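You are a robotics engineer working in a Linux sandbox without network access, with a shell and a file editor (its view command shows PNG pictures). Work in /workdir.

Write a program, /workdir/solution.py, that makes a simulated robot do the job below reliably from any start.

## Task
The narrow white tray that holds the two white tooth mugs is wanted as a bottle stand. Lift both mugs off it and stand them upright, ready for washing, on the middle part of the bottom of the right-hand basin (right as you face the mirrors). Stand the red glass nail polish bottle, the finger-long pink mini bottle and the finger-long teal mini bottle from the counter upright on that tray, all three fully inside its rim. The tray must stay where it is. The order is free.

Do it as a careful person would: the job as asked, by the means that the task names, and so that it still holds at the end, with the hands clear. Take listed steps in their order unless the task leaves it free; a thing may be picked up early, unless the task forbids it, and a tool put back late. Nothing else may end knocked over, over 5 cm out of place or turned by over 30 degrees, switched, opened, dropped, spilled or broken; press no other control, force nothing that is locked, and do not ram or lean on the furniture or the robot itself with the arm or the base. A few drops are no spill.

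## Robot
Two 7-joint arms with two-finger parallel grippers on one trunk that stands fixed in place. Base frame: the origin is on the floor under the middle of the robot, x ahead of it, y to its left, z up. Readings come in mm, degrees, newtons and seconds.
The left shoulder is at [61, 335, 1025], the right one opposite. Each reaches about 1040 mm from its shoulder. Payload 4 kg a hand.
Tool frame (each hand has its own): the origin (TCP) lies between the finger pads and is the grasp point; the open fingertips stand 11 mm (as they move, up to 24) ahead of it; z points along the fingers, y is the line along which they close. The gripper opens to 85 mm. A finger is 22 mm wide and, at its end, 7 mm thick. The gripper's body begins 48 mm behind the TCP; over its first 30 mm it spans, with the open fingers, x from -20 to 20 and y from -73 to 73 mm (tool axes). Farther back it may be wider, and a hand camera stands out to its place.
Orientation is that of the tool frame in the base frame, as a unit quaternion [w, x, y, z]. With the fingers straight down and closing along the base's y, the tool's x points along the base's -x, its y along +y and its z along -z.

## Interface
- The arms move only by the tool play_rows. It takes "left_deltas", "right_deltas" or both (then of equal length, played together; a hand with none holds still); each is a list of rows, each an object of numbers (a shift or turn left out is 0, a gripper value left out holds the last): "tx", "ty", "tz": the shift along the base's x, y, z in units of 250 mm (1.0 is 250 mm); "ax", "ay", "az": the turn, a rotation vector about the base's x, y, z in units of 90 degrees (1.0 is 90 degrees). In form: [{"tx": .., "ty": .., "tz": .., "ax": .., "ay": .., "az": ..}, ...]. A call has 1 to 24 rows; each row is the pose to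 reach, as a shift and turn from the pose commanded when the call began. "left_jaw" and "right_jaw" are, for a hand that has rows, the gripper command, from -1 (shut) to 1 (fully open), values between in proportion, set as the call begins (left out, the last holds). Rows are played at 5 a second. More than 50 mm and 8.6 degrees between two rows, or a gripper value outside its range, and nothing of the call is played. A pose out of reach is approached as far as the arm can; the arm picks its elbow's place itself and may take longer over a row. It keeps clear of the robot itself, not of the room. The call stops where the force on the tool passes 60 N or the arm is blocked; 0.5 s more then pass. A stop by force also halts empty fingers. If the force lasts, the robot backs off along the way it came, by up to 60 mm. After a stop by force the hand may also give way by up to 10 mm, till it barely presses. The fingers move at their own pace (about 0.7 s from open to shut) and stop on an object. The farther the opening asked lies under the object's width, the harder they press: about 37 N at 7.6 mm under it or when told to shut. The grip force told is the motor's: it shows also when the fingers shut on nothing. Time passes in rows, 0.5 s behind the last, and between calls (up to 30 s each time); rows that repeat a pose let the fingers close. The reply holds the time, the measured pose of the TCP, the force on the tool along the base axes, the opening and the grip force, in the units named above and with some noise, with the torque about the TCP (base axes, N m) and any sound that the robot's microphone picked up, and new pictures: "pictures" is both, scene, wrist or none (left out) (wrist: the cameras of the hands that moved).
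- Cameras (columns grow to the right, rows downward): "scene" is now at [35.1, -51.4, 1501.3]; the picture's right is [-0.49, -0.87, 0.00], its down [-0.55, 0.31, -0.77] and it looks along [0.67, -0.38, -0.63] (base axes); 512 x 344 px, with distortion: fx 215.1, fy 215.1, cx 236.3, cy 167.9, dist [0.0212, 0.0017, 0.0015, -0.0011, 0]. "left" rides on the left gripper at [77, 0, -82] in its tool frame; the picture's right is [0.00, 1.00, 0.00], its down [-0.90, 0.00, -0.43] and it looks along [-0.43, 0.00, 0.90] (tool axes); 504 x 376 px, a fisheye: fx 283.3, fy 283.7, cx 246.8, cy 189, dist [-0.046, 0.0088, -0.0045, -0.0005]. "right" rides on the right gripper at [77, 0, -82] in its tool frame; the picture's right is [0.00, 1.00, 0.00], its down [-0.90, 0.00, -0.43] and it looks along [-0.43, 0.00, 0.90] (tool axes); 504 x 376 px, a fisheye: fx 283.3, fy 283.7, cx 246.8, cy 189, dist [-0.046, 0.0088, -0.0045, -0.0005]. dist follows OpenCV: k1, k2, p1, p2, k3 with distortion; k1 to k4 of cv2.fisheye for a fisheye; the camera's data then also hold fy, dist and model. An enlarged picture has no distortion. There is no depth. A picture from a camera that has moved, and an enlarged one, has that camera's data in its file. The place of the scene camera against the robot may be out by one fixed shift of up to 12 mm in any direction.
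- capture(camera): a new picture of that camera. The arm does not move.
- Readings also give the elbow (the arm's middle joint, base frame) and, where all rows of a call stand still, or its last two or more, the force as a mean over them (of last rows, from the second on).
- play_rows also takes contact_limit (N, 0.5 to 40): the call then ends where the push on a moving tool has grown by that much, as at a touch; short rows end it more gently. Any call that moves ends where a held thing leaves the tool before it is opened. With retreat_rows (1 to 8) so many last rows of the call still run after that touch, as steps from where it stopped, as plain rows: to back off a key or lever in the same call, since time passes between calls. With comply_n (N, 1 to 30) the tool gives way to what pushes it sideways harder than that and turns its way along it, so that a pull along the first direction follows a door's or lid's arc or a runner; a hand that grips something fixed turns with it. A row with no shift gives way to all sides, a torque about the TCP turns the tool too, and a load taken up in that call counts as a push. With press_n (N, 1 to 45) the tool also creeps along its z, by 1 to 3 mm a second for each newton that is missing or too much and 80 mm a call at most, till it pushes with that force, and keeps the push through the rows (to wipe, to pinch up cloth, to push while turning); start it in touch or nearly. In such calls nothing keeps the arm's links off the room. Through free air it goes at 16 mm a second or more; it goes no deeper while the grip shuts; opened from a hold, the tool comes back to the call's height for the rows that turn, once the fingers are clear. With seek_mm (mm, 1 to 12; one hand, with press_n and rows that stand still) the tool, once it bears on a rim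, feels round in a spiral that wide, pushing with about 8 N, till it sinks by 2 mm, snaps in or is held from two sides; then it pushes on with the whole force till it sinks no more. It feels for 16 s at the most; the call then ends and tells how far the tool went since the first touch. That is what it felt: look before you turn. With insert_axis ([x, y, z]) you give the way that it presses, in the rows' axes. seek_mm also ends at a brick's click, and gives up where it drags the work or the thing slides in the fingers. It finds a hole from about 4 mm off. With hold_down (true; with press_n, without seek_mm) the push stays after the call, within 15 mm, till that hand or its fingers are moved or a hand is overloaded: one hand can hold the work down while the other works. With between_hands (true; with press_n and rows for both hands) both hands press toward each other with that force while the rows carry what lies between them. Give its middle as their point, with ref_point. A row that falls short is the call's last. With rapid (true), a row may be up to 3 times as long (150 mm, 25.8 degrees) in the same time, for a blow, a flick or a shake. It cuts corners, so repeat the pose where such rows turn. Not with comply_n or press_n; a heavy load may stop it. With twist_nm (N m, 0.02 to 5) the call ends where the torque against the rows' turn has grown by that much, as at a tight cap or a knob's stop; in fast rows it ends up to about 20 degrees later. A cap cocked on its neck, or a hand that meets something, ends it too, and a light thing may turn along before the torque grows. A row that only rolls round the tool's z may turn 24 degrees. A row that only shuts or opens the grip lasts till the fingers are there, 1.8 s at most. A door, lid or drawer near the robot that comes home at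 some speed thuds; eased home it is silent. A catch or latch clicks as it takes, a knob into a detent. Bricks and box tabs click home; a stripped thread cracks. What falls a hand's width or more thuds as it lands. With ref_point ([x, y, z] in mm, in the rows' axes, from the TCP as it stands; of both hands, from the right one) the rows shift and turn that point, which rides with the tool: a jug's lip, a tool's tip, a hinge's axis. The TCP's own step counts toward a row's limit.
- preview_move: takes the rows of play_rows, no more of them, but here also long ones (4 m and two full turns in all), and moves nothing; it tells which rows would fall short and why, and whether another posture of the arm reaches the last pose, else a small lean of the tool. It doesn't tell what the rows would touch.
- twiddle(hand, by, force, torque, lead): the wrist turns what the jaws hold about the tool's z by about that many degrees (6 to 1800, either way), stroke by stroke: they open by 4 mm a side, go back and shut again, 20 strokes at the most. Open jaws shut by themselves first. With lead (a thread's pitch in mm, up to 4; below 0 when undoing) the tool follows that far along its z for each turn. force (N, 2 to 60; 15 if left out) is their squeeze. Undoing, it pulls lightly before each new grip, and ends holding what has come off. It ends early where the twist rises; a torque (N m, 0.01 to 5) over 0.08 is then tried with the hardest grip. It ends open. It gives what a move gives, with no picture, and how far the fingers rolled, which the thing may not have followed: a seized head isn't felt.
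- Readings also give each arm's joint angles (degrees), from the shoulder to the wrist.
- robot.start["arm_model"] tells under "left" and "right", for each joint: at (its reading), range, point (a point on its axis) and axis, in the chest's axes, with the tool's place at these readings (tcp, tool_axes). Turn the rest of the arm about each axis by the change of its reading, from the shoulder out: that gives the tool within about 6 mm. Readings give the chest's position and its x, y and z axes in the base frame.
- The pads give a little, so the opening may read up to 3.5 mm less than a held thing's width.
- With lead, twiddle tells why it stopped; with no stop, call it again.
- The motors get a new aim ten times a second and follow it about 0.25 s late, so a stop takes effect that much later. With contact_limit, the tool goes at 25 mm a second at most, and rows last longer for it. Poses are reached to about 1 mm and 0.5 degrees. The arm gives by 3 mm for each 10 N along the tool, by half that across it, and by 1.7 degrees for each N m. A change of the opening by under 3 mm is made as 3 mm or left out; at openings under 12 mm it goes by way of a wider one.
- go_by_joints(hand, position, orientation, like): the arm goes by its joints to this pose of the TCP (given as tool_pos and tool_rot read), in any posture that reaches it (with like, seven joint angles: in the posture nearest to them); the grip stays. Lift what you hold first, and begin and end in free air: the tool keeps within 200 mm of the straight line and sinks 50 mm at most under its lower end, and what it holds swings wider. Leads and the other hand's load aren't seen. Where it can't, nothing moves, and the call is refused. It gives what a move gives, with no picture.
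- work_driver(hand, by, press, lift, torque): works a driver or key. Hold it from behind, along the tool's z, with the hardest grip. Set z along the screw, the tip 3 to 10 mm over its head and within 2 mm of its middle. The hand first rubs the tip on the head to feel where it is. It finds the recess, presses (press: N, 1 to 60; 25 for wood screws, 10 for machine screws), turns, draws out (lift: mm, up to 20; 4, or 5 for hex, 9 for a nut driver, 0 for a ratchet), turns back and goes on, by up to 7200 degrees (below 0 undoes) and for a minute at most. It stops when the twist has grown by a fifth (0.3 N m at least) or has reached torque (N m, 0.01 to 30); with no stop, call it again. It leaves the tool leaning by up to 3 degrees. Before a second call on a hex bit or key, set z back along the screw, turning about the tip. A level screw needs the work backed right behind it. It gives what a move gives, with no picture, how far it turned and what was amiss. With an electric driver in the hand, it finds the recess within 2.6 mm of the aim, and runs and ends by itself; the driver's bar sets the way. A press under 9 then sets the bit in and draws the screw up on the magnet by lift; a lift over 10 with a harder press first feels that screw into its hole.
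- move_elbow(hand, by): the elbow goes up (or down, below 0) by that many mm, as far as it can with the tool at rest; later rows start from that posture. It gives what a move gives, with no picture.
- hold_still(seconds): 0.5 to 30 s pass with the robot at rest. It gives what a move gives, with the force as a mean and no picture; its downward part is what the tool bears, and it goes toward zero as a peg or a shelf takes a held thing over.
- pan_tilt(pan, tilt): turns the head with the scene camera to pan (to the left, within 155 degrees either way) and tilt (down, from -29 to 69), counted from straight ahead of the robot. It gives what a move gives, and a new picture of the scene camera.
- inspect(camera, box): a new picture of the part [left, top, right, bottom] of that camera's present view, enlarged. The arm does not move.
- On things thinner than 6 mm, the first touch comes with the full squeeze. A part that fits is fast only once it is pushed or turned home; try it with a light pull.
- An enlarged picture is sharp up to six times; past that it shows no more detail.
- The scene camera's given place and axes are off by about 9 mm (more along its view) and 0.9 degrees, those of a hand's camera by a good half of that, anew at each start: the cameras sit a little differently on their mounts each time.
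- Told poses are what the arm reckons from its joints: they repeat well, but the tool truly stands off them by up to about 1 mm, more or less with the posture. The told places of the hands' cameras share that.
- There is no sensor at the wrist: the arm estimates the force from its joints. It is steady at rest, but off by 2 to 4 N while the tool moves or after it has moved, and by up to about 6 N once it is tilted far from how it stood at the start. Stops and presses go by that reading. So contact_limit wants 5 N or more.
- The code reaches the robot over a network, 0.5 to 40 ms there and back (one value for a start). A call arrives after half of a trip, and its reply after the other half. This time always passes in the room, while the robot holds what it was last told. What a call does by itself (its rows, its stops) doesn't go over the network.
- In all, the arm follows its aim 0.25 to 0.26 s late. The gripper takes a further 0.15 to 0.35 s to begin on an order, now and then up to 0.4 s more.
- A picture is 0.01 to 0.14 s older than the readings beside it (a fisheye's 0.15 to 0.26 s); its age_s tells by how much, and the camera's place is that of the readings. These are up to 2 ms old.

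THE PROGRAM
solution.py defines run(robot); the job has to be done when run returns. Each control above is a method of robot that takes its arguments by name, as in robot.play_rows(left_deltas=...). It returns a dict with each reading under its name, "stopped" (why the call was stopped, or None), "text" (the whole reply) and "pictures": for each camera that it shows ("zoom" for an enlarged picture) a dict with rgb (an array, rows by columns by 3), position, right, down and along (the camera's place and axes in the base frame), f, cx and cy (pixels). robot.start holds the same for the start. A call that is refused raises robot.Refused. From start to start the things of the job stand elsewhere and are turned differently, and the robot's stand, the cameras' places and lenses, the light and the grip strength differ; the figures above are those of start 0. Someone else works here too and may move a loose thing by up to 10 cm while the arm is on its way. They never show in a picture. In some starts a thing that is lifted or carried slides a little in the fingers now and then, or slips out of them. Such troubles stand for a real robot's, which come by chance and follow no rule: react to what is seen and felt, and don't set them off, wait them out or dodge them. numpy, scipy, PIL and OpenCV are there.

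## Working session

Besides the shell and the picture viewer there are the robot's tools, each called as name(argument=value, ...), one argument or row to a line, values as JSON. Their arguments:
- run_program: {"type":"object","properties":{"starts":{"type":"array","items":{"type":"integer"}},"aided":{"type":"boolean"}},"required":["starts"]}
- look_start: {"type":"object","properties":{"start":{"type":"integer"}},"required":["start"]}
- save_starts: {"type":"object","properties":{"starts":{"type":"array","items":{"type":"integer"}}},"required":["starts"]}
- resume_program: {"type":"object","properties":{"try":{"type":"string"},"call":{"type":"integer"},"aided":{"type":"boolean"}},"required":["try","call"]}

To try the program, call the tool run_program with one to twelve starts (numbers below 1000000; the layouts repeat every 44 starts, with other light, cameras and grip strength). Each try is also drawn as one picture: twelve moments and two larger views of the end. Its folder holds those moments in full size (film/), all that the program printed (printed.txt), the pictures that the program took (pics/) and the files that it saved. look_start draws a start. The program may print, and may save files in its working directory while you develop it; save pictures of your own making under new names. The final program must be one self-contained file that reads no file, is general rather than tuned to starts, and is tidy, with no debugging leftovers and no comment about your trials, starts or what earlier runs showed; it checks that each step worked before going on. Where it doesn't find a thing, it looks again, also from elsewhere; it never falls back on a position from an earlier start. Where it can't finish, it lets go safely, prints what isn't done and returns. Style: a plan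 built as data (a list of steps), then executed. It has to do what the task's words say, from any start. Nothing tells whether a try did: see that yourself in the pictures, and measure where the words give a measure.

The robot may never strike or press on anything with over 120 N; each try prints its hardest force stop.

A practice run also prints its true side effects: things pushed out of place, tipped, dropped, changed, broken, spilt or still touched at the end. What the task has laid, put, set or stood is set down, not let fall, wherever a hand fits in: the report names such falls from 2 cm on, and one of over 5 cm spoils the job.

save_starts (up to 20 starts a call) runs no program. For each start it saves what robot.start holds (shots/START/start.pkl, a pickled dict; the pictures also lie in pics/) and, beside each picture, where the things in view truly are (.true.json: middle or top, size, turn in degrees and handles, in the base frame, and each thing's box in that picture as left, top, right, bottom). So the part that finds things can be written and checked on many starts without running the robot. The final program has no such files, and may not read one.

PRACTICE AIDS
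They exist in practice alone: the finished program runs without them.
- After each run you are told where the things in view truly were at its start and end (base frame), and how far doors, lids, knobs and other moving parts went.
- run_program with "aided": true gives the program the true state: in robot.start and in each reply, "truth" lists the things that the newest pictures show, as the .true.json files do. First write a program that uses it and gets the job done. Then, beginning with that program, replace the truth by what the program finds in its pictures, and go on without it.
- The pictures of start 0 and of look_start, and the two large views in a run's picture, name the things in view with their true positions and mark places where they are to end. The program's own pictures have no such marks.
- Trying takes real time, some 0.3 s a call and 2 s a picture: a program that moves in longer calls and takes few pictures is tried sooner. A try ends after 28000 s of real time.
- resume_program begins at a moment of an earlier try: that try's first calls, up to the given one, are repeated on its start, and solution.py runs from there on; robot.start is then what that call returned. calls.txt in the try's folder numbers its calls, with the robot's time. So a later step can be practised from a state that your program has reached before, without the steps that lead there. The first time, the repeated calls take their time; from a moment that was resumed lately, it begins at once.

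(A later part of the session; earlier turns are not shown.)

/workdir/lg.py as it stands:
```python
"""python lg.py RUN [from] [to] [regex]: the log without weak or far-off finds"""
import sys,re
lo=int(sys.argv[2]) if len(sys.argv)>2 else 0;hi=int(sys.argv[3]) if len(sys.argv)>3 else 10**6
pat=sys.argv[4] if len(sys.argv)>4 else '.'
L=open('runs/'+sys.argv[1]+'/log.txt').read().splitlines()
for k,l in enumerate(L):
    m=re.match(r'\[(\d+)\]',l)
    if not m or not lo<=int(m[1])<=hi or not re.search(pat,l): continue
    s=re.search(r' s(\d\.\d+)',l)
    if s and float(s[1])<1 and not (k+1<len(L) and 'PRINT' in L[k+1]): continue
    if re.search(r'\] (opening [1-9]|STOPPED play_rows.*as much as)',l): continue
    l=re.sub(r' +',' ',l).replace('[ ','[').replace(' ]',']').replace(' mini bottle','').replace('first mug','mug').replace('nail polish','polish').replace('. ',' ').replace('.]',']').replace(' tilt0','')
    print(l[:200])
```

run_program(
  starts=[9,10,13,14],
  aided=true,
)

```text
start 9: the program ran to its end; ended at 407 s after 231 calls; force stops 0; side effects: none; picture: runs/018_start9/film.png
truly, at the start (base frame, mm): tooth mug middle [780.0, -10.0, 967.0], turned 75.0 degrees; far basin top [612.0, -165.0, 827.0], turned -180.0 degrees; tooth mug middle [845.0, -27.0, 967.0], turned 75.0 degrees; nail polish middle [611.0, -648.0, 848.0], turned 49.0 degrees; mug tray middle [814.0, -19.0, 931.0], turned 75.0 degrees; mini body lotion bottle middle [659.0, -514.0, 859.0], turned 15.0 degrees; mug tray top [814.0, -19.0, 929.0], turned 75.0 degrees; mini shampoo bottle middle [763.0, -513.0, 859.0], turned 15.0 degrees; near basin pop-up plug middle [650.0, 525.0, 843.0], slid to -9.0 (shut -9.0, open 3.0)
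truly, at the end (base frame, mm): tooth mug middle [640.0, -273.0, 864.0], turned 45.0 degrees; far basin top [612.0, -165.0, 827.0], turned -180.0 degrees; tooth mug middle [584.0, -209.0, 864.0], turned -12.0 degrees; nail polish middle [859.0, -23.0, 964.0], turned 35.0 degrees; mug tray middle [814.0, -19.0, 931.0], turned 75.0 degrees; mini body lotion bottle middle [813.0, -29.0, 975.0], turned -49.0 degrees; mug tray top [814.0, -19.0, 929.0], turned 75.0 degrees; mini shampoo bottle middle [773.0, 1.0, 975.0], turned -50.0 degrees
truly, parts that move: near basin pop-up plug slides from -9 (shut) to 3 (open) mm: -9 at the start, -9 to -9 on the way, -9 at the end; far tap lever turns from 0 (shut) to 25 (open) degrees: -0 at the start, -0 to -0 on the way, -0 at the end; far basin pop-up plug slides from -9 (shut) to 3 (open) mm: -9 at the start, -9 to -9 on the way, -9 at the end; mirror door turns from 0 (shut) to 100 (open) degrees: 0 at the start, 0 to 0 on the way, 0 at the end; hair dryer button slides from 0 (shut) to 2 (open) mm: -0 at the start, -0 to -0 on the way, -0 at the end; near tap lever turns from 0 (shut) to 25 (open) degrees: -0 at the start, -0 to -0 on the way, -0 at the end; hand soap pump slides from 0 (shut) to 13 (open) mm: -0 at the start, -0 to -0 on the way, -0 at the end
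[231] Everything is in place.
calls 231 real 413s

start 10: the program ran to its end; ended at 630 s after 384 calls; force stops 0; side effects: none; picture: runs/018_start10/film.png
truly, at the start (base frame, mm): tooth mug middle [847.0, 141.0, 967.0], turned 156.0 degrees; far basin top [662.0, -15.0, 827.0], turned 180.0 degrees; tooth mug middle [874.0, 202.0, 967.0], turned 156.0 degrees; nail polish middle [723.0, -400.0, 848.0], turned 78.0 degrees; mug tray middle [861.0, 173.0, 931.0], turned 156.0 degrees; mini body lotion bottle middle [810.0, -544.0, 859.0], turned 145.0 degrees; mug tray top [861.0, 173.0, 929.0], turned 156.0 degrees; mini shampoo bottle middle [688.0, -329.0, 859.0], turned -99.0 degrees; far basin pop-up plug middle [700.0, -15.0, 843.0], slid to -9.0 (shut -9.0, open 3.0); cleaning rag middle [652.0, 330.0, 825.0], its own corners [[740.0, 351.0, 816.0], [582.0, 348.0, 816.0], [584.0, 297.0, 816.0], [734.0, 311.0, 816.0]], 53% lying open; far tap lever middle [851.0, -20.0, 1051.0], turned to -0.0 degrees (shut 0.0, open 25.0)
truly, at the end (base frame, mm): tooth mug middle [688.0, -121.0, 864.0], turned 115.0 degrees; far basin top [662.0, -15.0, 827.0], turned 180.0 degrees; tooth mug middle [631.0, -58.0, 864.0], turned 75.0 degrees; nail polish middle [871.0, 171.0, 964.0], turned 56.0 degrees; mug tray middle [861.0, 173.0, 931.0], turned 156.0 degrees; mini body lotion bottle middle [872.0, 219.0, 975.0], turned -39.0 degrees; mug tray top [861.0, 173.0, 929.0], turned 156.0 degrees; mini shampoo bottle middle [835.0, 135.0, 975.0], turned -22.0 degrees
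truly, parts that move: far basin pop-up plug slides from -9 (shut) to 3 (open) mm: -9 at the start, -9 to -9 on the way, -9 at the end; far tap lever turns from 0 (shut) to 25 (open) degrees: -0 at the start, -0 to -0 on the way, -0 at the end; mirror door turns from 0 (shut) to 100 (open) degrees: 0 at the start, 0 to 0 on the way, 0 at the end; hair dryer button slides from 0 (shut) to 2 (open) mm: -0 at the start, -0 to -0 on the way, -0 at the end; near basin pop-up plug slides from -9 (shut) to 3 (open) mm: -9 at the start, -9 to -9 on the way, -9 at the end
[80] the second mug isn't where it was expected
[327] the teal mini bottle isn't where it was expected
[384] Everything is in place.
calls 384 real 647s

start 13: the program ran to its end; ended at 1139 s after 447 calls; force stops 0; side effects: none; picture: runs/018_start13/film.png
truly, at the start (base frame, mm): tooth mug middle [660.0, -537.0, 967.0], turned 135.0 degrees; far basin top [351.0, -514.0, 827.0], turned 135.0 degrees; tooth mug middle [707.0, -489.0, 967.0], turned 135.0 degrees; nail polish middle [185.0, -879.0, 848.0], turned 18.0 degrees; mug tray middle [684.0, -512.0, 931.0], turned 135.0 degrees; mini body lotion bottle middle [91.0, -835.0, 859.0], turned 16.0 degrees; mug tray top [684.0, -512.0, 929.0], turned 135.0 degrees; mini shampoo bottle middle [40.0, -865.0, 859.0], turned 20.0 degrees; far tap lever middle [482.0, -652.0, 1051.0], turned to -0.0 degrees (shut 0.0, open 25.0); far basin pop-up plug middle [378.0, -541.0, 843.0], slid to -9.0 (shut -9.0, open 3.0); hand towel middle [720.0, -496.0, 1220.0], its own corners [[770.0, -488.0, 982.0], [629.0, -553.0, 996.0], [807.0, -462.0, 1235.0], [674.0, -402.0, 1240.0]], 8% lying open; squeegee middle [376.0, -830.0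, 1016.0], turned 143.0 degrees; cleaning rag middle [588.0, -263.0, 825.0], its own corners [[666.0, -310.0, 816.0], [551.0, -201.0, 816.0], [517.0, -238.0, 816.0], [633.0, -334.0, 816.0]], 53% lying open; mirror door middle [428.0, -687.0, 1552.0], turned to 0.0 degrees (shut 0.0, open 100.0)
truly, at the end (base frame, mm): tooth mug middle [660.0, -537.0, 967.0], turned 135.0 degrees; far basin top [351.0, -514.0, 827.0], turned 135.0 degrees; tooth mug middle [707.0, -489.0, 967.0], turned 135.0 degrees; nail polish middle [185.0, -879.0, 848.0], turned 18.0 degrees; mug tray middle [684.0, -512.0, 931.0], turned 135.0 degrees; mini body lotion bottle middle [91.0, -835.0, 859.0], turned 16.0 degrees; mug tray top [684.0, -512.0, 929.0], turned 135.0 degrees; mini shampoo bottle middle [40.0, -865.0, 859.0], turned 20.0 degrees; squeegee middle [376.0, -830.0, 1016.0], turned 143.0 degrees; hair dryer button middle [-112.0, -997.0, 868.0], slid to -0.0 (shut 0.0, open 2.0)
truly, parts that move: far tap lever turns from 0 (shut) to 25 (open) degrees: -0 at the start, -0 to -0 on the way, -0 at the end; far basin pop-up plug slides from -9 (shut) to 3 (open) mm: -9 at the start, -9 to -9 on the way, -9 at the end; mirror door turns from 0 (shut) to 100 (open) degrees: 0 at the start, 0 to 0 on the way, 0 at the end; hair dryer button slides from 0 (shut) to 2 (open) mm: -0 at the start, -0 to -0 on the way, -0 at the end; near tap lever turns from 0 (shut) to 25 (open) degrees: -0 at the start, -0 to -0 on the way, -0 at the end; near basin pop-up plug slides from -9 (shut) to 3 (open) mm: -9 at the start, -9 to -9 on the way, -9 at the end
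[45] the second mug can't be got at
[87] the second mug can't be got at
[128] the second mug can't be got at
[170] the second mug can't be got at
[191] no hand can bring the second mug to its place
[233] the second mug can't be got at
[254] no hand can bring the second mug to its place
[297] the second mug can't be got at
[339] the second mug can't be got at
[360] no hand can bring the second mug to its place
[403] the second mug can't be got at
[445] the second mug can't be got at
[447] Not in place: first mug, second mug, nail polish, pink mini bottle, teal mini bottle
calls 447 real 1152s

start 14: the program ran to its end; ended at 411 s after 213 calls; force stops 0; side effects: none; picture: runs/018_start14/film.png
truly, at the start (base frame, mm): tooth mug middle [841.0, -4.0, 967.0], turned -10.0 degrees; far basin top [612.0, -165.0, 827.0], turned -180.0 degrees; tooth mug middle [829.0, -69.0, 967.0], turned -10.0 degrees; nail polish middle [620.0, -484.0, 848.0], turned 175.0 degrees; mug tray middle [835.0, -38.0, 931.0], turned -10.0 degrees; mini body lotion bottle middle [761.0, -691.0, 859.0], turned -48.0 degrees; mug tray top [835.0, -38.0, 929.0], turned -10.0 degrees; mini shampoo bottle middle [618.0, -642.0, 859.0], turned -149.0 degrees; cleaning rag middle [602.0, 180.0, 825.0], its own corners [[690.0, 202.0, 816.0], [532.0, 198.0, 816.0], [534.0, 147.0, 816.0], [684.0, 161.0, 816.0]], 53% lying open; far basin pop-up plug middle [650.0, -165.0, 843.0], slid to -9.0 (shut -9.0, open 3.0); hand towel middle [859.0, 108.0, 1220.0], its own corners [[889.0, 150.0, 982.0], [838.0, 6.0, 996.0], [897.0, 194.0, 1235.0], [761.0, 142.0, 1239.0]], 8% lying open; far tap lever middle [801.0, -170.0, 1051.0], turned to -0.0 degrees (shut 0.0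, open 25.0)
truly, at the end (base frame, mm): tooth mug middle [589.0, -209.0, 864.0], turned 102.0 degrees; far basin top [612.0, -165.0, 827.0], turned -180.0 degrees; tooth mug middle [645.0, -273.0, 864.0], turned -51.0 degrees; nail polish middle [829.0, -35.0, 964.0], turned 74.0 degrees; mug tray middle [835.0, -38.0, 931.0], turned -10.0 degrees; mini body lotion bottle middle [854.0, 5.0, 975.0], turned 61.0 degrees; mug tray top [835.0, -38.0, 929.0], turned -10.0 degrees; mini shampoo bottle middle [838.0, -85.0, 975.0], turned -59.0 degrees
truly, parts that move: far basin pop-up plug slides from -9 (shut) to 3 (open) mm: -9 at the start, -9 to -9 on the way, -9 at the end; far tap lever turns from 0 (shut) to 25 (open) degrees: -0 at the start, -0 to -0 on the way, -0 at the end; hair dryer button slides from 0 (shut) to 2 (open) mm: -0 at the start, -0 to -0 on the way, -0 at the end; near tap lever turns from 0 (shut) to 25 (open) degrees: -0 at the start, -0 to -0 on the way, -0 at the end; near basin pop-up plug slides from -9 (shut) to 3 (open) mm: -9 at the start, -9 to -9 on the way, -9 at the end; mirror door turns from 0 (shut) to 100 (open) degrees: 0 at the start, 0 to 0 on the way, 0 at the end
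[213] Everything is in place.
calls 213 real 439s
```

```bash
cd /workdir && ls runs | tail -8 && python lg.py 018_start13 0 70 | cut -c1-220 | head -120
```

```text
017_start14
017_start7
017_start8
017_start9
018_start10
018_start13
018_start14
018_start9
[0] camera [5.7 3.1 16.1]
[0] camera [-1.6 3.3 15]
[0] vanity [348.5 -498.6 0] -44.95 0.43
[4] refit [19.5 -9.9 0] -0.00 0.52
[4] room [355.4 -519.3 0] -44.95 TRUE at [-6.8 0.7 827] yaw 135.0
[9] stand mug [230.5 268.4 929] e0.69 c0.83 s1.93 ERR [3.1 -1.5 -0.5]
[9] stand mug [229.5 201.3 929] e0.64 c0.83 s1.79 ERR [1.4 -1.4 -0.5]
[9] tray [229.1 236.3 929] 92.25 0.55 ERR [1.7 -1 0] yaw 2.3
[16] stand polish [132.5 -374.8 813] e0.68 c0.84 s1.77 ERR [-1.1 0.1 0]
[16] stand pink [36 -409.3 813] e0.60 c0.70 s1.54 ERR [0.1 0.9 0]
[16] stand teal [21.1 -466.9 813] e0.62 c0.73 s1.59 ERR [0.1 0.5 0]
[16] stand teal [20.9 -466.9 813] e0.62 c0.75 s1.60 ERR [-0.1 0.6 0]
[16] SURVEY 22s {'first ': [231.0, 268.0, 929.0, 0], 'second': [230.0, 201.0, 929.0, 0], 'nail p': [132.0, -375.0, 813.0, 0], 'pink m': [36.0, -409.0, 813.0, 0], 'teal m': [21.0, -467.0, 813.0, 0]}
[16] PLAN 38s [('second', 30.0, -108.0), ('first ', -26.0, -45.0), ('pink m', 46.0, -10.0), ('teal m', 0.0, 10.0), ('nail p', -43.0, -7.0)]
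[18] TAKE second mug right sur2 t38o h50 c15.6 at[224.8 195.6 968.5] empty[-38, -46, 26, -128, -46, 46] loaded[0, 0, 22, -118, -40, 60]
[22] stand mug [227.7 202.4 929] e0.55 c0.93 s1.53 ERR [-0.4 -0.3 -0.5]
[27] TAKE second mug right sur2 t46o h60 c15.9 at[215.4 184.2 967.3] empty[-23, -40, 45, -113, -40, 65] loaded[0, 0, 22, -122, -26, 72]
[29] stand mug [228.4 270.3 929] e0.44 c0.75 s1.23 ERR [1 0.4 -0.5]
[31] stand mug [227.6 202.2 929] e0.51 c0.93 s1.42 ERR [-0.5 -0.5 -0.5]
[32] TAKE second mug right sur2 t38o h50 c14.6 at[222.9 196.5 968.5] empty[-38, -46, 26, -128, -46, 46] loaded[0, 0, 22, -118, -40, 60]
[36] stand mug [227.5 202.1 929] e0.61 c0.93 s1.69 ERR [-0.6 -0.6 -0.5]
[39] stand mug [220.1 192.2 929] e0.36 c0.71 s1.00 ERR [-8 -10.5 -0.5]
[41] TAKE second mug right sur2 t46o h60 c15.7 at[215.8 184.8 967.3] empty[-23, -40, 45, -113, -40, 65] loaded[0, 0, 22, -114, -52, 60]
[43] stand mug [228.6 269.9 929] e0.43 c0.73 s1.21 ERR [1.2 0.1 -0.5]
[45] stand mug [227.7 201.9 929] e0.55 c0.93 s1.52 ERR [-0.4 -0.8 -0.5]
[45] PRINT the second mug can't be got at
[51] stand mug [232 271.9 929] e0.54 c0.89 s1.51 ERR [4.6 2 -0.5]
[51] stand mug [229.9 203.4 929] e0.54 c0.93 s1.50 ERR [1.8 0.7 -0.5]
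[57] stand polish [131 -375 813] e0.67 c0.87 s1.77 ERR [-2.5 -0.1 0]
[57] stand pink [34.7 -409.6 813] e0.61 c0.65 s1.52 ERR [-1.2 0.6 0]
[57] stand teal [20.2 -466.9 813] e0.62 c0.73 s1.59 ERR [-0.8 0.5 0]
[57] stand teal [20 -467 813] e0.61 c0.74 s1.58 ERR [-1 0.4 0]
[57] SURVEY 21s {'first ': [232.0, 272.0, 929.0, 0], 'second': [230.0, 203.0, 929.0, 0], 'nail p': [131.0, -375.0, 813.0, 0], 'pink m': [35.0, -410.0, 813.0, 0], 'teal m': [20.0, -467.0, 813.0, 0]}
[57] PLAN 34s [('second', 30.0, -108.0), ('first ', -26.0, -45.0), ('pink m', 46.0, -10.0), ('teal m', 0.0, 10.0), ('nail p', -43.0, -7.0)]
[59] TAKE second mug right sur2 t46o h50 c14.0 at[224.3 196.8 967.3] empty[-40, -47, 20, -130, -47, 40] loaded[0, 0, 22, -117, -44, 60]
[61] stand mug [228.9 270.4 929] e0.43 c0.72 s1.21 ERR [1.5 0.5 -0.5]
[63] stand mug [227.9 202.7 929] e0.62 c0.93 s1.74 ERR [-0.2 -0 -0.5]
[68] TAKE second mug right sur2 t46o h10 c17.8 at[206.2 195.3 967.3] empty[-61, -11, 20, -122, -21, 40] loaded[0, 0, 95, -90, 0, 105]
[70] stand mug [229.3 269.5 929] e0.57 c0.90 s1.59 ERR [1.9 -0.4 -0.5]
```

```bash
cd /workdir && cat src/k_job.py
```

```text
# ---------------------------------------------------------------- doing the job

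@dataclass(frozen=True)
class Sight:
    """A look by a hand camera at a point, from a distance, at a slant from the vertical and toward a heading."""
    point: tuple
    distance: float
    slant: float
    heading: float
    areas: tuple = ()

    def stops(self, linkage):
        stops = []
        for off_slant, off_heading, over in itertools.product((0, -10, 10), (0, -20, 20), (False, True)):
            slant, heading = self.slant + off_slant, self.heading + off_heading
            turn = tool_turn(heading, slant + 15, 180) if over else tool_turn(heading, slant - 15)
            eye = self.point - self.distance * tool_turn(heading, slant)[:, 2]
            extra = abs(off_slant) / 10 + abs(off_heading) / 20
            stops += [replace(stop, strain=stop.strain + extra)
                      for stop in stops_at(linkage, [Pose(eye - turn @ [77, 0, -82], turn)], ELBOW_SWINGS[::2])]
        return stops


BASIN_SIGHT = Sight((110, 20, 900), 470, 42, 0, (LEDGE, BOTTOM))
SIGHTS = (
    BASIN_SIGHT,
    Sight((50, -450, 830), 400, 32, 15, (COUNTER,)),
    Sight((130, 90, 900), 400, 42, 42, (LEDGE, BOTTOM)),
    Sight((80, -450, 830), 380, 40, -25, (COUNTER,)),
    Sight((130, 40, 900), 420, 42, -42, (LEDGE, BOTTOM)),
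    Sight((60, -430, 830), 380, 35, 55, (COUNTER,)),
    Sight((10, 0, 850), 400, 12, 0, (BOTTOM,)),
)
CAREFUL_PUSH, LIGHT_TOUCH = 14.0, 6.0                      # N


class Job:
    """The robot at work. Each kind of step of the plan is a method of the same name."""

    def __init__(self, robot):
        self.rig = Rig(robot)
        self.hands = {side: Hand(self.rig, side) for side in ("left", "right")}
        self.scene = Scene()
        self.tray_range = np.inf                           # from how far away the tray was measured

    @property
    def linkages(self):
        return [hand.linkage for hand in self.hands.values()]

    def other(self, hand):
        return next(each for each in self.hands.values() if each is not hand)

    # ---- getting about

    def park(self, hand):
        if not hand.parked:
            linkage = hand.linkage
            poses = [Pose(linkage.mount.place + about_z(heading) @ [380, 0, 125], tool_turn(heading + spin, 0))
                     for heading in linkage.outward * np.array([50, 65, 80]) for spin in (0, 90, 180, 270)]
            hand.travel(stops_at(linkage, poses, ELBOW_SWINGS[::2]), self.scene, self.other(hand))
            hand.parked = True

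    def travel(self, hand, goals):
        self.park(self.other(hand))
        hand.travel(goals, self.scene, self.other(hand))

    def go_to_see(self, sight):
        """Bring a hand's camera to a sight; a hand that is at work already is asked first."""
        options = []
        for hand in self.hands.values():
            router = Router(hand.linkage, self.scene, hand_balls(FULL_OPENING), [])
            if stops := router.in_the_open(sight.stops(hand.linkage)):
                effort = min(stop.strain for stop in stops) + hand.pose.gap(stops[0].pose)[0] / 400
                options.append((effort + 2 * hand.parked, hand.side, stops))
        for _, side, stops in sorted(options):
            hand = self.hands[side]
            try:
                self.travel(hand, stops)
            except NoWay:
                continue
            if hand.width < FULL_OPENING - 2:
                hand.set_opening(FULL_OPENING)
            hand.settle()
            return hand
        return None

    # ---- looking

    def find_basin(self):
        picture, (pan, tilt) = self.rig.readings["pictures"]["scene"], self.rig.readings["head pan, tilt"]
        fits = []
        for more_pan, more_tilt in ((0, -12), (25, -8), (-25, -8), (55, -8), (-55, -8), (0, 0)):
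            fits.append(find_vanity(View(picture, View.told_pose(picture))))
            if fits[-1][1] > 0.33:
                break
            picture = self.rig.call("pan_tilt", pan=pan + more_pan, tilt=tilt + more_tilt)["pictures"]["scene"]
        self.rig.room = max(fits, key=lambda fit: fit[1])[0]
        for heading in (0, 25, -25):
            if hand := self.go_to_see(replace(BASIN_SIGHT, heading=heading)):
                correction, quality = refit_basin(hand.look())
                if quality > 0.25:
                    self.rig.room = self.rig.room @ correction
                    return
        raise Trouble("the basin was not found")

    def look_closely(self, name, pose):
        """A thing's pose as seen from close by, or None if it isn't about there."""
        scene, shape = self.scene.moved(name, pose), SHAPES[name]
        for heading, slant in ((30, 32), (-35, 40), (0, 52)):
            if hand := self.go_to_see(Sight(tuple(pose.apply(UP * shape.height / 2)), 270, slant, heading)):
                find = find_near(hand.look(box_round(pose, shape, 35)), scene, name, 16.0)
                if find.score > (1.2 if shape is MUG else 1.0):
                    return find.pose
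                if find.in_sight > 0.8:
                    break
        return None

    def note(self, seen, name, pose):
        if pose is not None and is_vacant(seen, SHAPES[name], pose.apply(UP * SHAPES[name].height / 2)[None, :2])[0]:
            seen.things[name] = self.scene.things[name] = pose

    def search(self, views, names, seen, lying):
        """Add to seen whichever of these things show in these views; doubtful ones get a closer look."""
        for name in filter(self.scene.things.__contains__, names):
            finds = [find_near(view, self.scene, name) for tile, view in views if tile.holds(self.scene.things[name].place)]
            if finds and (find := max(finds, key=lambda find: find.score)).score > 1:
                self.note(seen, name, find.pose)
        for name in [name for name in names if name not in seen.things]:
            finds = [find for tile, view in views for find in find_in(view, seen, SHAPES[name], tile, lying)
                     if find.score > 1]
            for find in sorted(finds, key=lambda find: -find.score - 0.3 * upright(find.pose))[:4]:
                if name not in seen.things and is_vacant(seen, find.shape, find.middle[None, :2])[0]:
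                    self.note(seen, name, find.pose if find.beyond_doubt else self.look_closely(name, find.pose))

    def expected(self, name, area):
        alike = [pose for other, pose in self.scene.things.items() if SHAPES[other] is SHAPES[name]]
        return any(area.holds(pose.place) for pose in alike) if alike else area is (LEDGE if name in MUGS else COUNTER)

    def look_over(self, sight, seen, thorough):
        """Look for what is missing from seen: only where it is expected, or else everywhere and lying too."""
        wanted = {area: [name for name in SHAPES if name not in seen.things and (thorough or self.expected(name, area))]
                  for area in sight.areas}
        areas = [area for area in sight.areas if wanted[area] or (area is LEDGE and self.scene.tray is None)]
        if areas and (hand := self.go_to_see(sight)):
            views = [(tile, hand.look(tile.corners(seen))) for area in areas for tile in area.tiles()]
            self.search(views, [name for name in SHAPES if any(name in wanted[area] for area in areas)], seen, thorough)
            if self.scene.tray is None:
                self.scene.tray = seen.tray = search_tray([each for each in views if each[0] in LEDGE.tiles()], seen)

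    def survey(self):
        """Find all things anew, from more sides and in more places as long as one is missing."""
        seen = replace(self.scene, things={})
        for sight in SIGHTS[:2]:
            self.look_over(sight, seen, thorough=False)
        for name in [name for name in self.scene.things if name not in seen.things]:
            self.note(seen, name, self.look_closely(name, self.scene.things[name]))
        self.scene.things = dict(seen.things)
        for sight in SIGHTS:
            self.look_over(sight, seen, thorough=True)
        if self.scene.tray is not None and any(name in BOTTLES for name in self.things_at_tray()):
            self.look_at_tray()

    def confirm(self, hand, name):
        """Check that a thing is about where it should be, unless it is hidden, and note its exact pose."""
        hand.settle()
        find = find_near(hand.look(box_round(self.scene.things[name], SHAPES[name], 30)), self.scene, name)
        if find.score > 0.85:
            self.scene.things[name] = find.pose
        elif find.in_sight > 0.35:
            raise Trouble(f"the {name} isn't where it was expected")

    def check_around(self, hand, place):
        """Check on the things round a place; returns whether one of them stands otherwise than was thought."""
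        names = [name for name, pose in self.scene.things.items() if 10 < np.linalg.norm(pose.place - place) < 170]
        scene = self.scene.moved(hand.load.name, hand.pose @ hand.load.grip.held) if hand.load else self.scene
        view, changed = names and hand.look(), False
        for name in names:
            find = find_near(view, scene, name, 16.0)
            if find.score < 0.5 and find.in_sight > 0.75:
                raise Trouble(f"the {name} has been moved")
            if find.beyond_doubt and np.linalg.norm(find.pose.place - scene.things[name].place) > 7:
                self.scene.things[name], changed = find.pose, True
        return changed

    def things_at_tray(self):
        return [name for name, pose in self.scene.things.items() if tray_margin(self.scene.tray, pose.place) > -30]

    def look_at_tray(self, _step=None):
        """Measure the tray and what stands on it. Unless it has moved, its closest measurement holds."""
        scene, known, names = self.scene, self.scene.tray, self.things_at_tray()
        near = np.arange(-20, 21, 2.5)
        guesses = np.r_[known.place[:2], azimuth(known.turn[:, 0])] + grid(near, near, np.arange(-24, 25, 4))
        for distance, heading in itertools.product((290,) if names else (195, 240, 290), (0, 35, -35)):
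            if not (hand := self.go_to_see(Sight(tuple(known.place), distance, 38, heading))):
                continue
            view = hand.look(known.apply(grid([-95, 95], [-60, 60], [0, 70])))
            finds = {name: find for name in names if (find := find_near(view, scene, name, 16.0)).score > 0.85}
            scene.things.update({name: find.pose for name, find in finds.items()})
            tray, quality = find_tray(view, scene, guesses)
            if quality < 0.35:
                continue
            if distance > self.tray_range and np.less(known.gap(tray), (9, 4)).all():
                scene.things.update({name: find.pose.shifted(known.place - tray.place) for name, find in finds.items()})
            else:
                scene.tray, self.tray_range = tray, distance
            return
        scene.tray, self.tray_range = None, np.inf
        raise Trouble("the tray isn't where it was expected")

    # ---- taking

    def go_to_take(self, name, spot):
        """Go to where the best of the ways to bring a thing to a spot begins; returns its first visit."""
        for _, take, leave in itertools.islice(ways_to_bring(self.linkages, self.scene, name, spot), 20):
            hand, balls = self.hands[take.side], loaded_balls(SHAPES[name], take.grip)
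            if Router(hand.linkage, self.scene.moved(name), balls, [], take.grip.held).route(take.exit, leave.entries):
                try:
                    self.travel(hand, take.entries)
                    return take
                except NoWay:
                    continue
        raise Trouble(f"no hand can bring the {name} to its place")

    def approach(self, name, visit):
        """Bring the open fingers round a thing, looking on the way; returns False if it stands too far off for that."""
        hand, planned = self.hands[visit.side], self.scene.things[name]
        hand.set_opening(visit.grip.opening(taking=True))
        if self.check_around(hand, planned.place):
            return False
        for leg in (visit.empty_way[0], 0 * UP):
            self.confirm(hand, name)
            moved = self.scene.things[name].place - planned.place
            if np.linalg.norm(moved) > 7:
                return False
            hand.way_out.insert(0, hand.pose)
            hand.go(visit.tool.shifted(moved + leg), contact_limit=CAREFUL_PUSH)
        return True

    def take(self, step):
        name = step.name
        for _ in range(4):
            visit = self.go_to_take(name, step.target(self.scene))
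            self.scene.failures.append(visit.tool)
            if self.approach(name, visit):
                break
            self.scene.failures.pop()
        else:
            raise Trouble(f"the {name} can't be got at")
        hand, grip = self.hands[visit.side], visit.grip
        hand.set_opening(0)
        off = hand.pose.inverse().apply(self.scene.things[name].place) - grip.held.place
        grip = replace(grip, held=grip.held.shifted(off * [1, 0, 1]))
        if abs(hand.width + 1.5 - grip.width) > 4 + 0.1 * grip.width or hand.width < 0.3 * grip.width:
            hand.set_opening(grip.opening(taking=True))
            raise Trouble(f"the fingers did not shut on the {name}")
        self.scene.failures.pop()
        self.scene = self.scene.moved(name)
        hand.take_up(name, grip)
        hand.way_out = [hand.pose.shifted(shift) for shift in visit.loaded_way]
        hand.back_out()

    # ---- leaving

    def go_to_leave(self, hand, spot):
        """Carry the load to just over a spot, watching how it sits; returns the visit and the pose it is to rest in."""
        hand.follow_load()
        for _ in range(4):
            site = Site([hand.linkage], self.scene, hand.load.name, spot, [hand.load.grip], False)
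            for visit in itertools.islice(site.options_from(hand.angles), 8):
                try:
                    self.travel(hand, visit.entries)
                    break
                except NoWay:
                    continue
            else:
                raise Trouble(f"the {hand.load.name} can't be set down there as it is held")
            resting = visit.tool @ visit.grip.held
            if hand.follow_load() or self.check_around(hand, spot.place):
                continue
            for leg in (visit.loaded_way[0], LIFT * UP):
                hand.way_out.insert(0, hand.pose)
                hand.go((resting @ hand.load.grip.held.inverse()).shifted(leg), contact_limit=CAREFUL_PUSH)
            if not hand.follow_load():
                return visit, resting
            hand.back_out()
        raise Trouble(f"the {hand.load.name} keeps sliding in the fingers")

    def put_down(self, hand, spot, most_early=LIFT):
        """Lower the load till it is felt to stand, no more than so many mm early; then let go and look."""
        visit, resting = self.go_to_leave(hand, spot)
        name, grip = hand.load.name, hand.load.grip
        tool = resting @ grip.held.inverse()
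        hand.way_out.insert(0, tool.shifted(LIFT * UP))
        hand.go(tool.shifted(LIFT * UP), contact_limit=CAREFUL_PUSH)
        for depth in (7, 16):
            if hand.glide(tool.shifted(-depth * UP), stride=2.5, contact_limit=LIGHT_TOUCH):
                break
        early = hand.pose.place[2] - tool.place[2]
        if early > most_early:
            raise Trouble(f"the {name} met something {early:.0f} mm above its place")
        hand.load, self.scene = None, self.scene.moved(name, spot)
        hand.way_out = [hand.pose.shifted(shift) for shift in visit.empty_way]
        hand.set_opening(grip.opening(taking=False))
        hand.back_out()
        self.confirm(hand, name)

    def leave(self, step):
        hand = next(hand for hand in self.hands.values() if hand.load)
        self.put_down(hand, step.target(self.scene), 6.5 if step.on_tray else LIFT)

    def empty_the_hands(self):
        """Set down whatever is held, in the basin or where it came from, and get the hands into free air."""
        for hand in self.hands.values():
            spots = RELAY_SPOTS + MUG_SPOTS + [hand.load.origin] if hand.load else []
            for spot in spots:
                try:
                    hand.back_out()
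                    if hand.load and is_free(self.scene, hand.load.name, spot):
                        self.put_down(hand, spot)
                except Trouble as trouble:
                    print(trouble)
            if hand.load:
                above, opening = hand.pose, hand.load.grip.opening(taking=False)
                hand.glide(above.shifted((COUNTER_Z - above.place[2]) * UP), stride=5.0, contact_limit=LIGHT_TOUCH)
                hand.load, hand.way_out = None, [above]
                hand.set_opening(opening)
            hand.back_out()


def attempt(action):
    """Do something and tell what got in the way; returns whether nothing did."""
    try:
        action()
        return True
    except Trouble as trouble:
        print(trouble)
        return False


def run(robot):
    job = Job(robot)
    if attempt(job.find_basin):
        for _ in range(12):
            if attempt(job.survey):
                plan = make_plan(job.linkages, job.scene)
                if not plan:
                    break
                all(attempt(functools.partial(getattr(job, step.action), step)) for step in plan)
            attempt(job.empty_the_hands)
        for hand in job.hands.values():
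            attempt(functools.partial(job.park, hand))
    undone = [name for name in SHAPES if not in_place(job.scene, name)]
    print("Not in place: " + ", ".join(undone) if undone else "Everything is in place.")
```

```bash
cd /workdir && cat src/j_watch.py && cat lg.py && cat showf.py && cat holds.py
```

```text
# ---------------------------------------------------------------- looking for the things

@dataclass(frozen=True)
class Area:
    """A part of the furniture on which things may be."""
    low: tuple
    high: tuple

    def places(self, step):
        return grid(*(np.arange(a, b, step) for a, b in zip(self.low, self.high)))

    def holds(self, point):
        return bool(((point[:2] > np.subtract(self.low, 15)) & (point[:2] < np.add(self.high, 15))).all())

    def tiles(self):
        cuts = [np.linspace(a, b, 1 + int(np.ceil((b - a) / 230))) for a, b in zip(self.low, self.high)]
        spans = itertools.product(*(zip(cut, cut[1:]) for cut in cuts))
        return [Area(*zip(*span)) for span in spans]

    def corners(self, scene):
        z = support(scene, np.mean([self.low, self.high], 0)[None])[0]
        return grid(*([a - 40, b + 40] for a, b in zip(self.low, self.high)), [z, z + 95])


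LEDGE = Area((150, -280), (270, 300))
BOTTOM = Area((-75, -200), (110, 200))
COUNTER = Area((-90, -640), (272, -296))


def support(scene, places):
    """The height of the surface at each (u, v)."""
    u, v = places[:, 0], np.abs(places[:, 1])
    ledge = np.full(len(places), TRAY_FLOOR_Z)
    if scene.tray is not None:
        ledge[tray_margin(scene.tray, np.c_[places[:, :2], ledge]) < 0] = LEDGE_Z
    hollow = np.interp(v, *zip(*HOLLOW_PROFILES[-1][1]))
    return np.where(places[:, 1] < -BASIN_HALF_V, COUNTER_Z, np.where(u > LEDGE_FRONT_U - 10, ledge, hollow))


def box_round(pose, shape, margin):
    reach = shape.radius + margin
    return pose.apply(grid([-reach, reach], [-reach, reach], [-margin / 2, shape.height + margin / 2]))


def towel_mask(view):
    """The patches of dark cloth that show where the towel hangs."""
    cloth = cv2.morphologyEx(np.uint8(colour_maps(view)["towel"] > 0.5), cv2.MORPH_OPEN, np.ones((7, 7)))
    patches = np.float32(cv2.connectedComponents(cloth)[1])
    hits = view.sample(patches, view.project(towel_sheet()), cv2.INTER_NEAREST)
    return cv2.erode(np.uint8(np.isin(patches, hits[hits > 0])), np.ones((5, 5))) > 0


def with_hidden(view, things, depth=None):
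    """The same view, knowing what these things and the towel cover."""
    view = copy.copy(view)
    view.free = np.where(towel_mask(view), 0, view.free)
    for name, pose in things.items():
        hide_thing(view, SHAPES[name], pose, depth)
    return view


def without_fixtures(view):
    """The same view with the plug, the tap and the like blanked out, since their edges resemble a mug's."""
    view, ball = copy.copy(view), unit(grid(*[[-1, 0, 1]] * 3))
    view.hide(circle(PLUG, 36.0, 24)[0], depth=0)
    for start, end, radius in FURNITURE_RODS + ((TAP + 15 * UP, TAP + 130 * UP, 25),):
        view.hide(np.r_[start + radius * ball, end + radius * ball], depth=0)
    return view


@dataclass
class Find:
    """How a thing fits a picture best."""
    pose: Pose
    edges: float
    colours: float
    shape: Shape
    in_sight: float = 1.0                                  # how much of it would show where it was expected

    @property
    def middle(self):
        return self.pose.apply(UP * self.shape.height / 2)

    @property
    def score(self):
        """Over 1 where the thing seems to be there."""
        if self.shape is MUG:
            return min(self.edges / (0.36 if upright(self.pose) else 0.42), self.colours / 0.3 + 0.5)
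        return min((self.edges + 0.5 * self.colours) / 0.62, self.colours / 0.3)

    @property
    def beyond_doubt(self):
        return upright(self.pose) and self.score > 1.4


def find_standing(view, scene, shape, places, step, trust=0.0):
    def placing(some):
        return np.c_[some, support(scene, some)], np.tile(UP, (len(some), 1))

    return Find(*fit_thing(view, shape, placing, places, [0.7 * step] * 2, trust), shape)


def find_lying(view, scene, shape, places, step, trust=0.0):
    def placing(some):
        axes = about_z(some[:, 2])[..., 0]
        middles = np.c_[some[:, :2], support(scene, some) + shape.lying_height]
        return middles - axes * shape.height / 2, axes

    turns = np.arange(0, 360, 15)
    guesses = np.c_[np.repeat(places, len(turns), 0), np.tile(turns, len(places))]
    return Find(*fit_thing(view, shape, placing, guesses, [0.7 * step, 0.7 * step, 7], trust), shape)


def is_vacant(scene, shape, places):
    """For each (u, v), whether a thing there would not be inside the furniture or another thing."""
    middles = np.float32(np.c_[places, support(scene, places) + shape.radius + 8])
    vacant = furniture_field()(middles) > 0.75 * shape.radius
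    for name, pose in scene.things.items():
        apart = np.linalg.norm(places - pose.apply(UP * SHAPES[name].height / 2)[:2], axis=1)
        vacant &= apart > 0.8 * (shape.radius + SHAPES[name].radius)
    return vacant


def find_in(view, scene, shape, area, lying):
    """The best fits of a thing anywhere in an area, leaving out what the known things take up in the picture."""
    view = with_hidden(without_fixtures(view) if shape is MUG else view, scene.things, depth=0)
    for finder, step in [(find_standing, 4.0)] + [(find_lying, 7.0)] * lying:
        places = area.places(step)
        if len(places := places[is_vacant(scene, shape, places)]):
            yield finder(view, scene, shape, places, step)


def find_near(view, scene, name, reach=24.0):
    """A thing close to where it is believed to be."""
    shape, pose, others = SHAPES[name], scene.things[name], scene.moved(name)
    view = with_hidden(view, others.things)
    places = pose.apply(UP * shape.height / 2)[:2] + Area((-reach, -reach), (reach, reach)).places(2.5)
    find = (find_standing if upright(pose) else find_lying)(view, others, shape, places, 2.5, trust=0.6)
    return replace(find, in_sight=float(Facing(view, shape, pose.place[None], pose.turn[None, :, 2]).share_seen()[0]))


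def find_tray(view, scene, guesses):
    return fit_tray(with_hidden(view, scene.things), guesses)


def search_tray(views, scene):
    """The tray anywhere on the ledge, but under the things there if there are several; None if it doesn't show."""
    on_ledge = [pose.place for pose in scene.things.values() if LEDGE.holds(pose.place) and upright(pose)]
    yaws, fits = np.arange(-90, 90, 6), [(None, 0.25)]
    for tile, view in views:
        places = tile.places(4.0)
        if len(on_ledge) > 1:
            places = places[np.linalg.norm(places - np.mean(on_ledge, 0)[:2], axis=1) < 30]
        if len(places):
            fits.append(find_tray(view, scene, np.c_[np.repeat(places, len(yaws), 0), np.tile(yaws, len(places))]))
    return max(fits, key=lambda fit: fit[1])[0]


"""python lg.py RUN [from] [to] [regex]: the log without weak or far-off finds"""
import sys,re
lo=int(sys.argv[2]) if len(sys.argv)>2 else 0;hi=int(sys.argv[3]) if len(sys.argv)>3 else 10**6
pat=sys.argv[4] if len(sys.argv)>4 else '.'
L=open('runs/'+sys.argv[1]+'/log.txt').read().splitlines()
for k,l in enumerate(L):
    m=re.match(r'\[(\d+)\]',l)
    if not m or not lo<=int(m[1])<=hi or not re.search(pat,l): continue
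    s=re.search(r' s(\d\.\d+)',l)
    if s and float(s[1])<1 and not (k+1<len(L) and 'PRINT' in L[k+1]): continue
    if re.search(r'\] (opening [1-9]|STOPPED play_rows.*as much as)',l): continue
    l=re.sub(r' +',' ',l).replace('[ ','[').replace(' ]',']').replace(' mini bottle','').replace('first mug','mug').replace('nail polish','polish').replace('. ',' ').replace('.]',']').replace(' tilt0','')
    print(l[:200])
from dev import *
def overlay(d,fit=None,col=(0,255,0),im=None):
    v=View(d['pic'],Pose(*d['pose']));p=fit or Pose(*d['fit']);v.free=d['free']
    if im is None:
        im=v.rgb.copy();m=d['free']<5000;im[m]=im[m]*0.85+np.array([0,0,35]);im=im.clip(0,255).astype(np.uint8)
    if d['tag']=='tray': pts=tray_outline()[0]@p.turn.T+p.place*[1,1,0]
    elif d['tag']=='basin': pts=p.apply(basin_outline(10)[0])
    elif d['tag']=='held': pts=p.apply(d['points'])
    else:
        o=Facing(v,SHAPES[d['name']],p.place[None],p.turn[None,:,2]).outline();loc=v.local(o[0]);pts=o[0][(o[2]*v.sees(v.lens(loc),loc))>0.2]
    draw(v,pts,col,im);cv2.putText(im,f"{d['i']} {d['tag']}",(5,20),0,0.6,(255,255,0),2);return im
if __name__=='__main__':
    F=pickle.load(open(sys.argv[1]+'/finds.pkl','rb'));idx=list(map(int,sys.argv[2:]))
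    mont([overlay(d) for d in F if d['i'] in idx],'v/a.png',3)
"""python holds.py RUN...: replay; dump finds.pkl and holds.pkl (in-hand pictures with truth)"""
import sys,types,pickle,os,numpy as np
from replay import Fake,End
for run in sys.argv[1:]:
    if os.path.exists(run+'/holds.pkl'): continue
    m=types.ModuleType('sol');sys.modules['sol']=m;G=m.__dict__
    exec(compile(open(run+'/solution.py').read(),'sol','exec'),G);G['_ECHO']=True;G['_print']=lambda *a:None
    H=[];old=G['Hand'].view_load
    def look(s):
        v=old(s);L=s.load;half=G['UP']*L.shape.height/2
        if L.imprint is None: H.append(dict(run=run[5:],name=L.name,held=(L.grip.held.place,L.grip.held.turn),sur=L.grip.surcharge,views=[]))
        p,t=G['_true'](L.name,(s.pose@L.grip.held).apply(half))
        H[-1]['views'].append(dict(i=len(G['_REC']),pic=v.picture,pose=(v.pose.place,v.pose.turn),free=v.free.astype(np.float16),tool=(s.pose.place,s.pose.turn),width=s.width,true=None if t is None else s.pose.inverse().apply(p),t=t,room=G['_JOB'].rig.room.turn))
        return v
    G['Hand'].view_load=look
    try: G['run'](Fake(run,10**6))
    except End: pass
    pickle.dump(H,open(run+'/holds.pkl','wb'));out=[]
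    for i,tag,pic,pose,free,f,truth,room in G['_DRAW']:
        d=dict(i=i,tag=tag,pic=pic,pose=(pose.place,pose.turn),free=free,truth=truth,room=(room.place,room.turn))
        if tag=='held': d.update(name=tag,points=f[0],fit=(f[1].place,f[1].turn))
        elif hasattr(f,'shape'): d.update(name=G['_name'](f.shape),fit=(f.pose.place,f.pose.turn),e=f.edges,c=f.colours)
        else: d.update(name=tag,fit=(f.place,f.turn))
        out.append(d)
    pickle.dump(out,open(run+'/finds.pkl','wb'))
```

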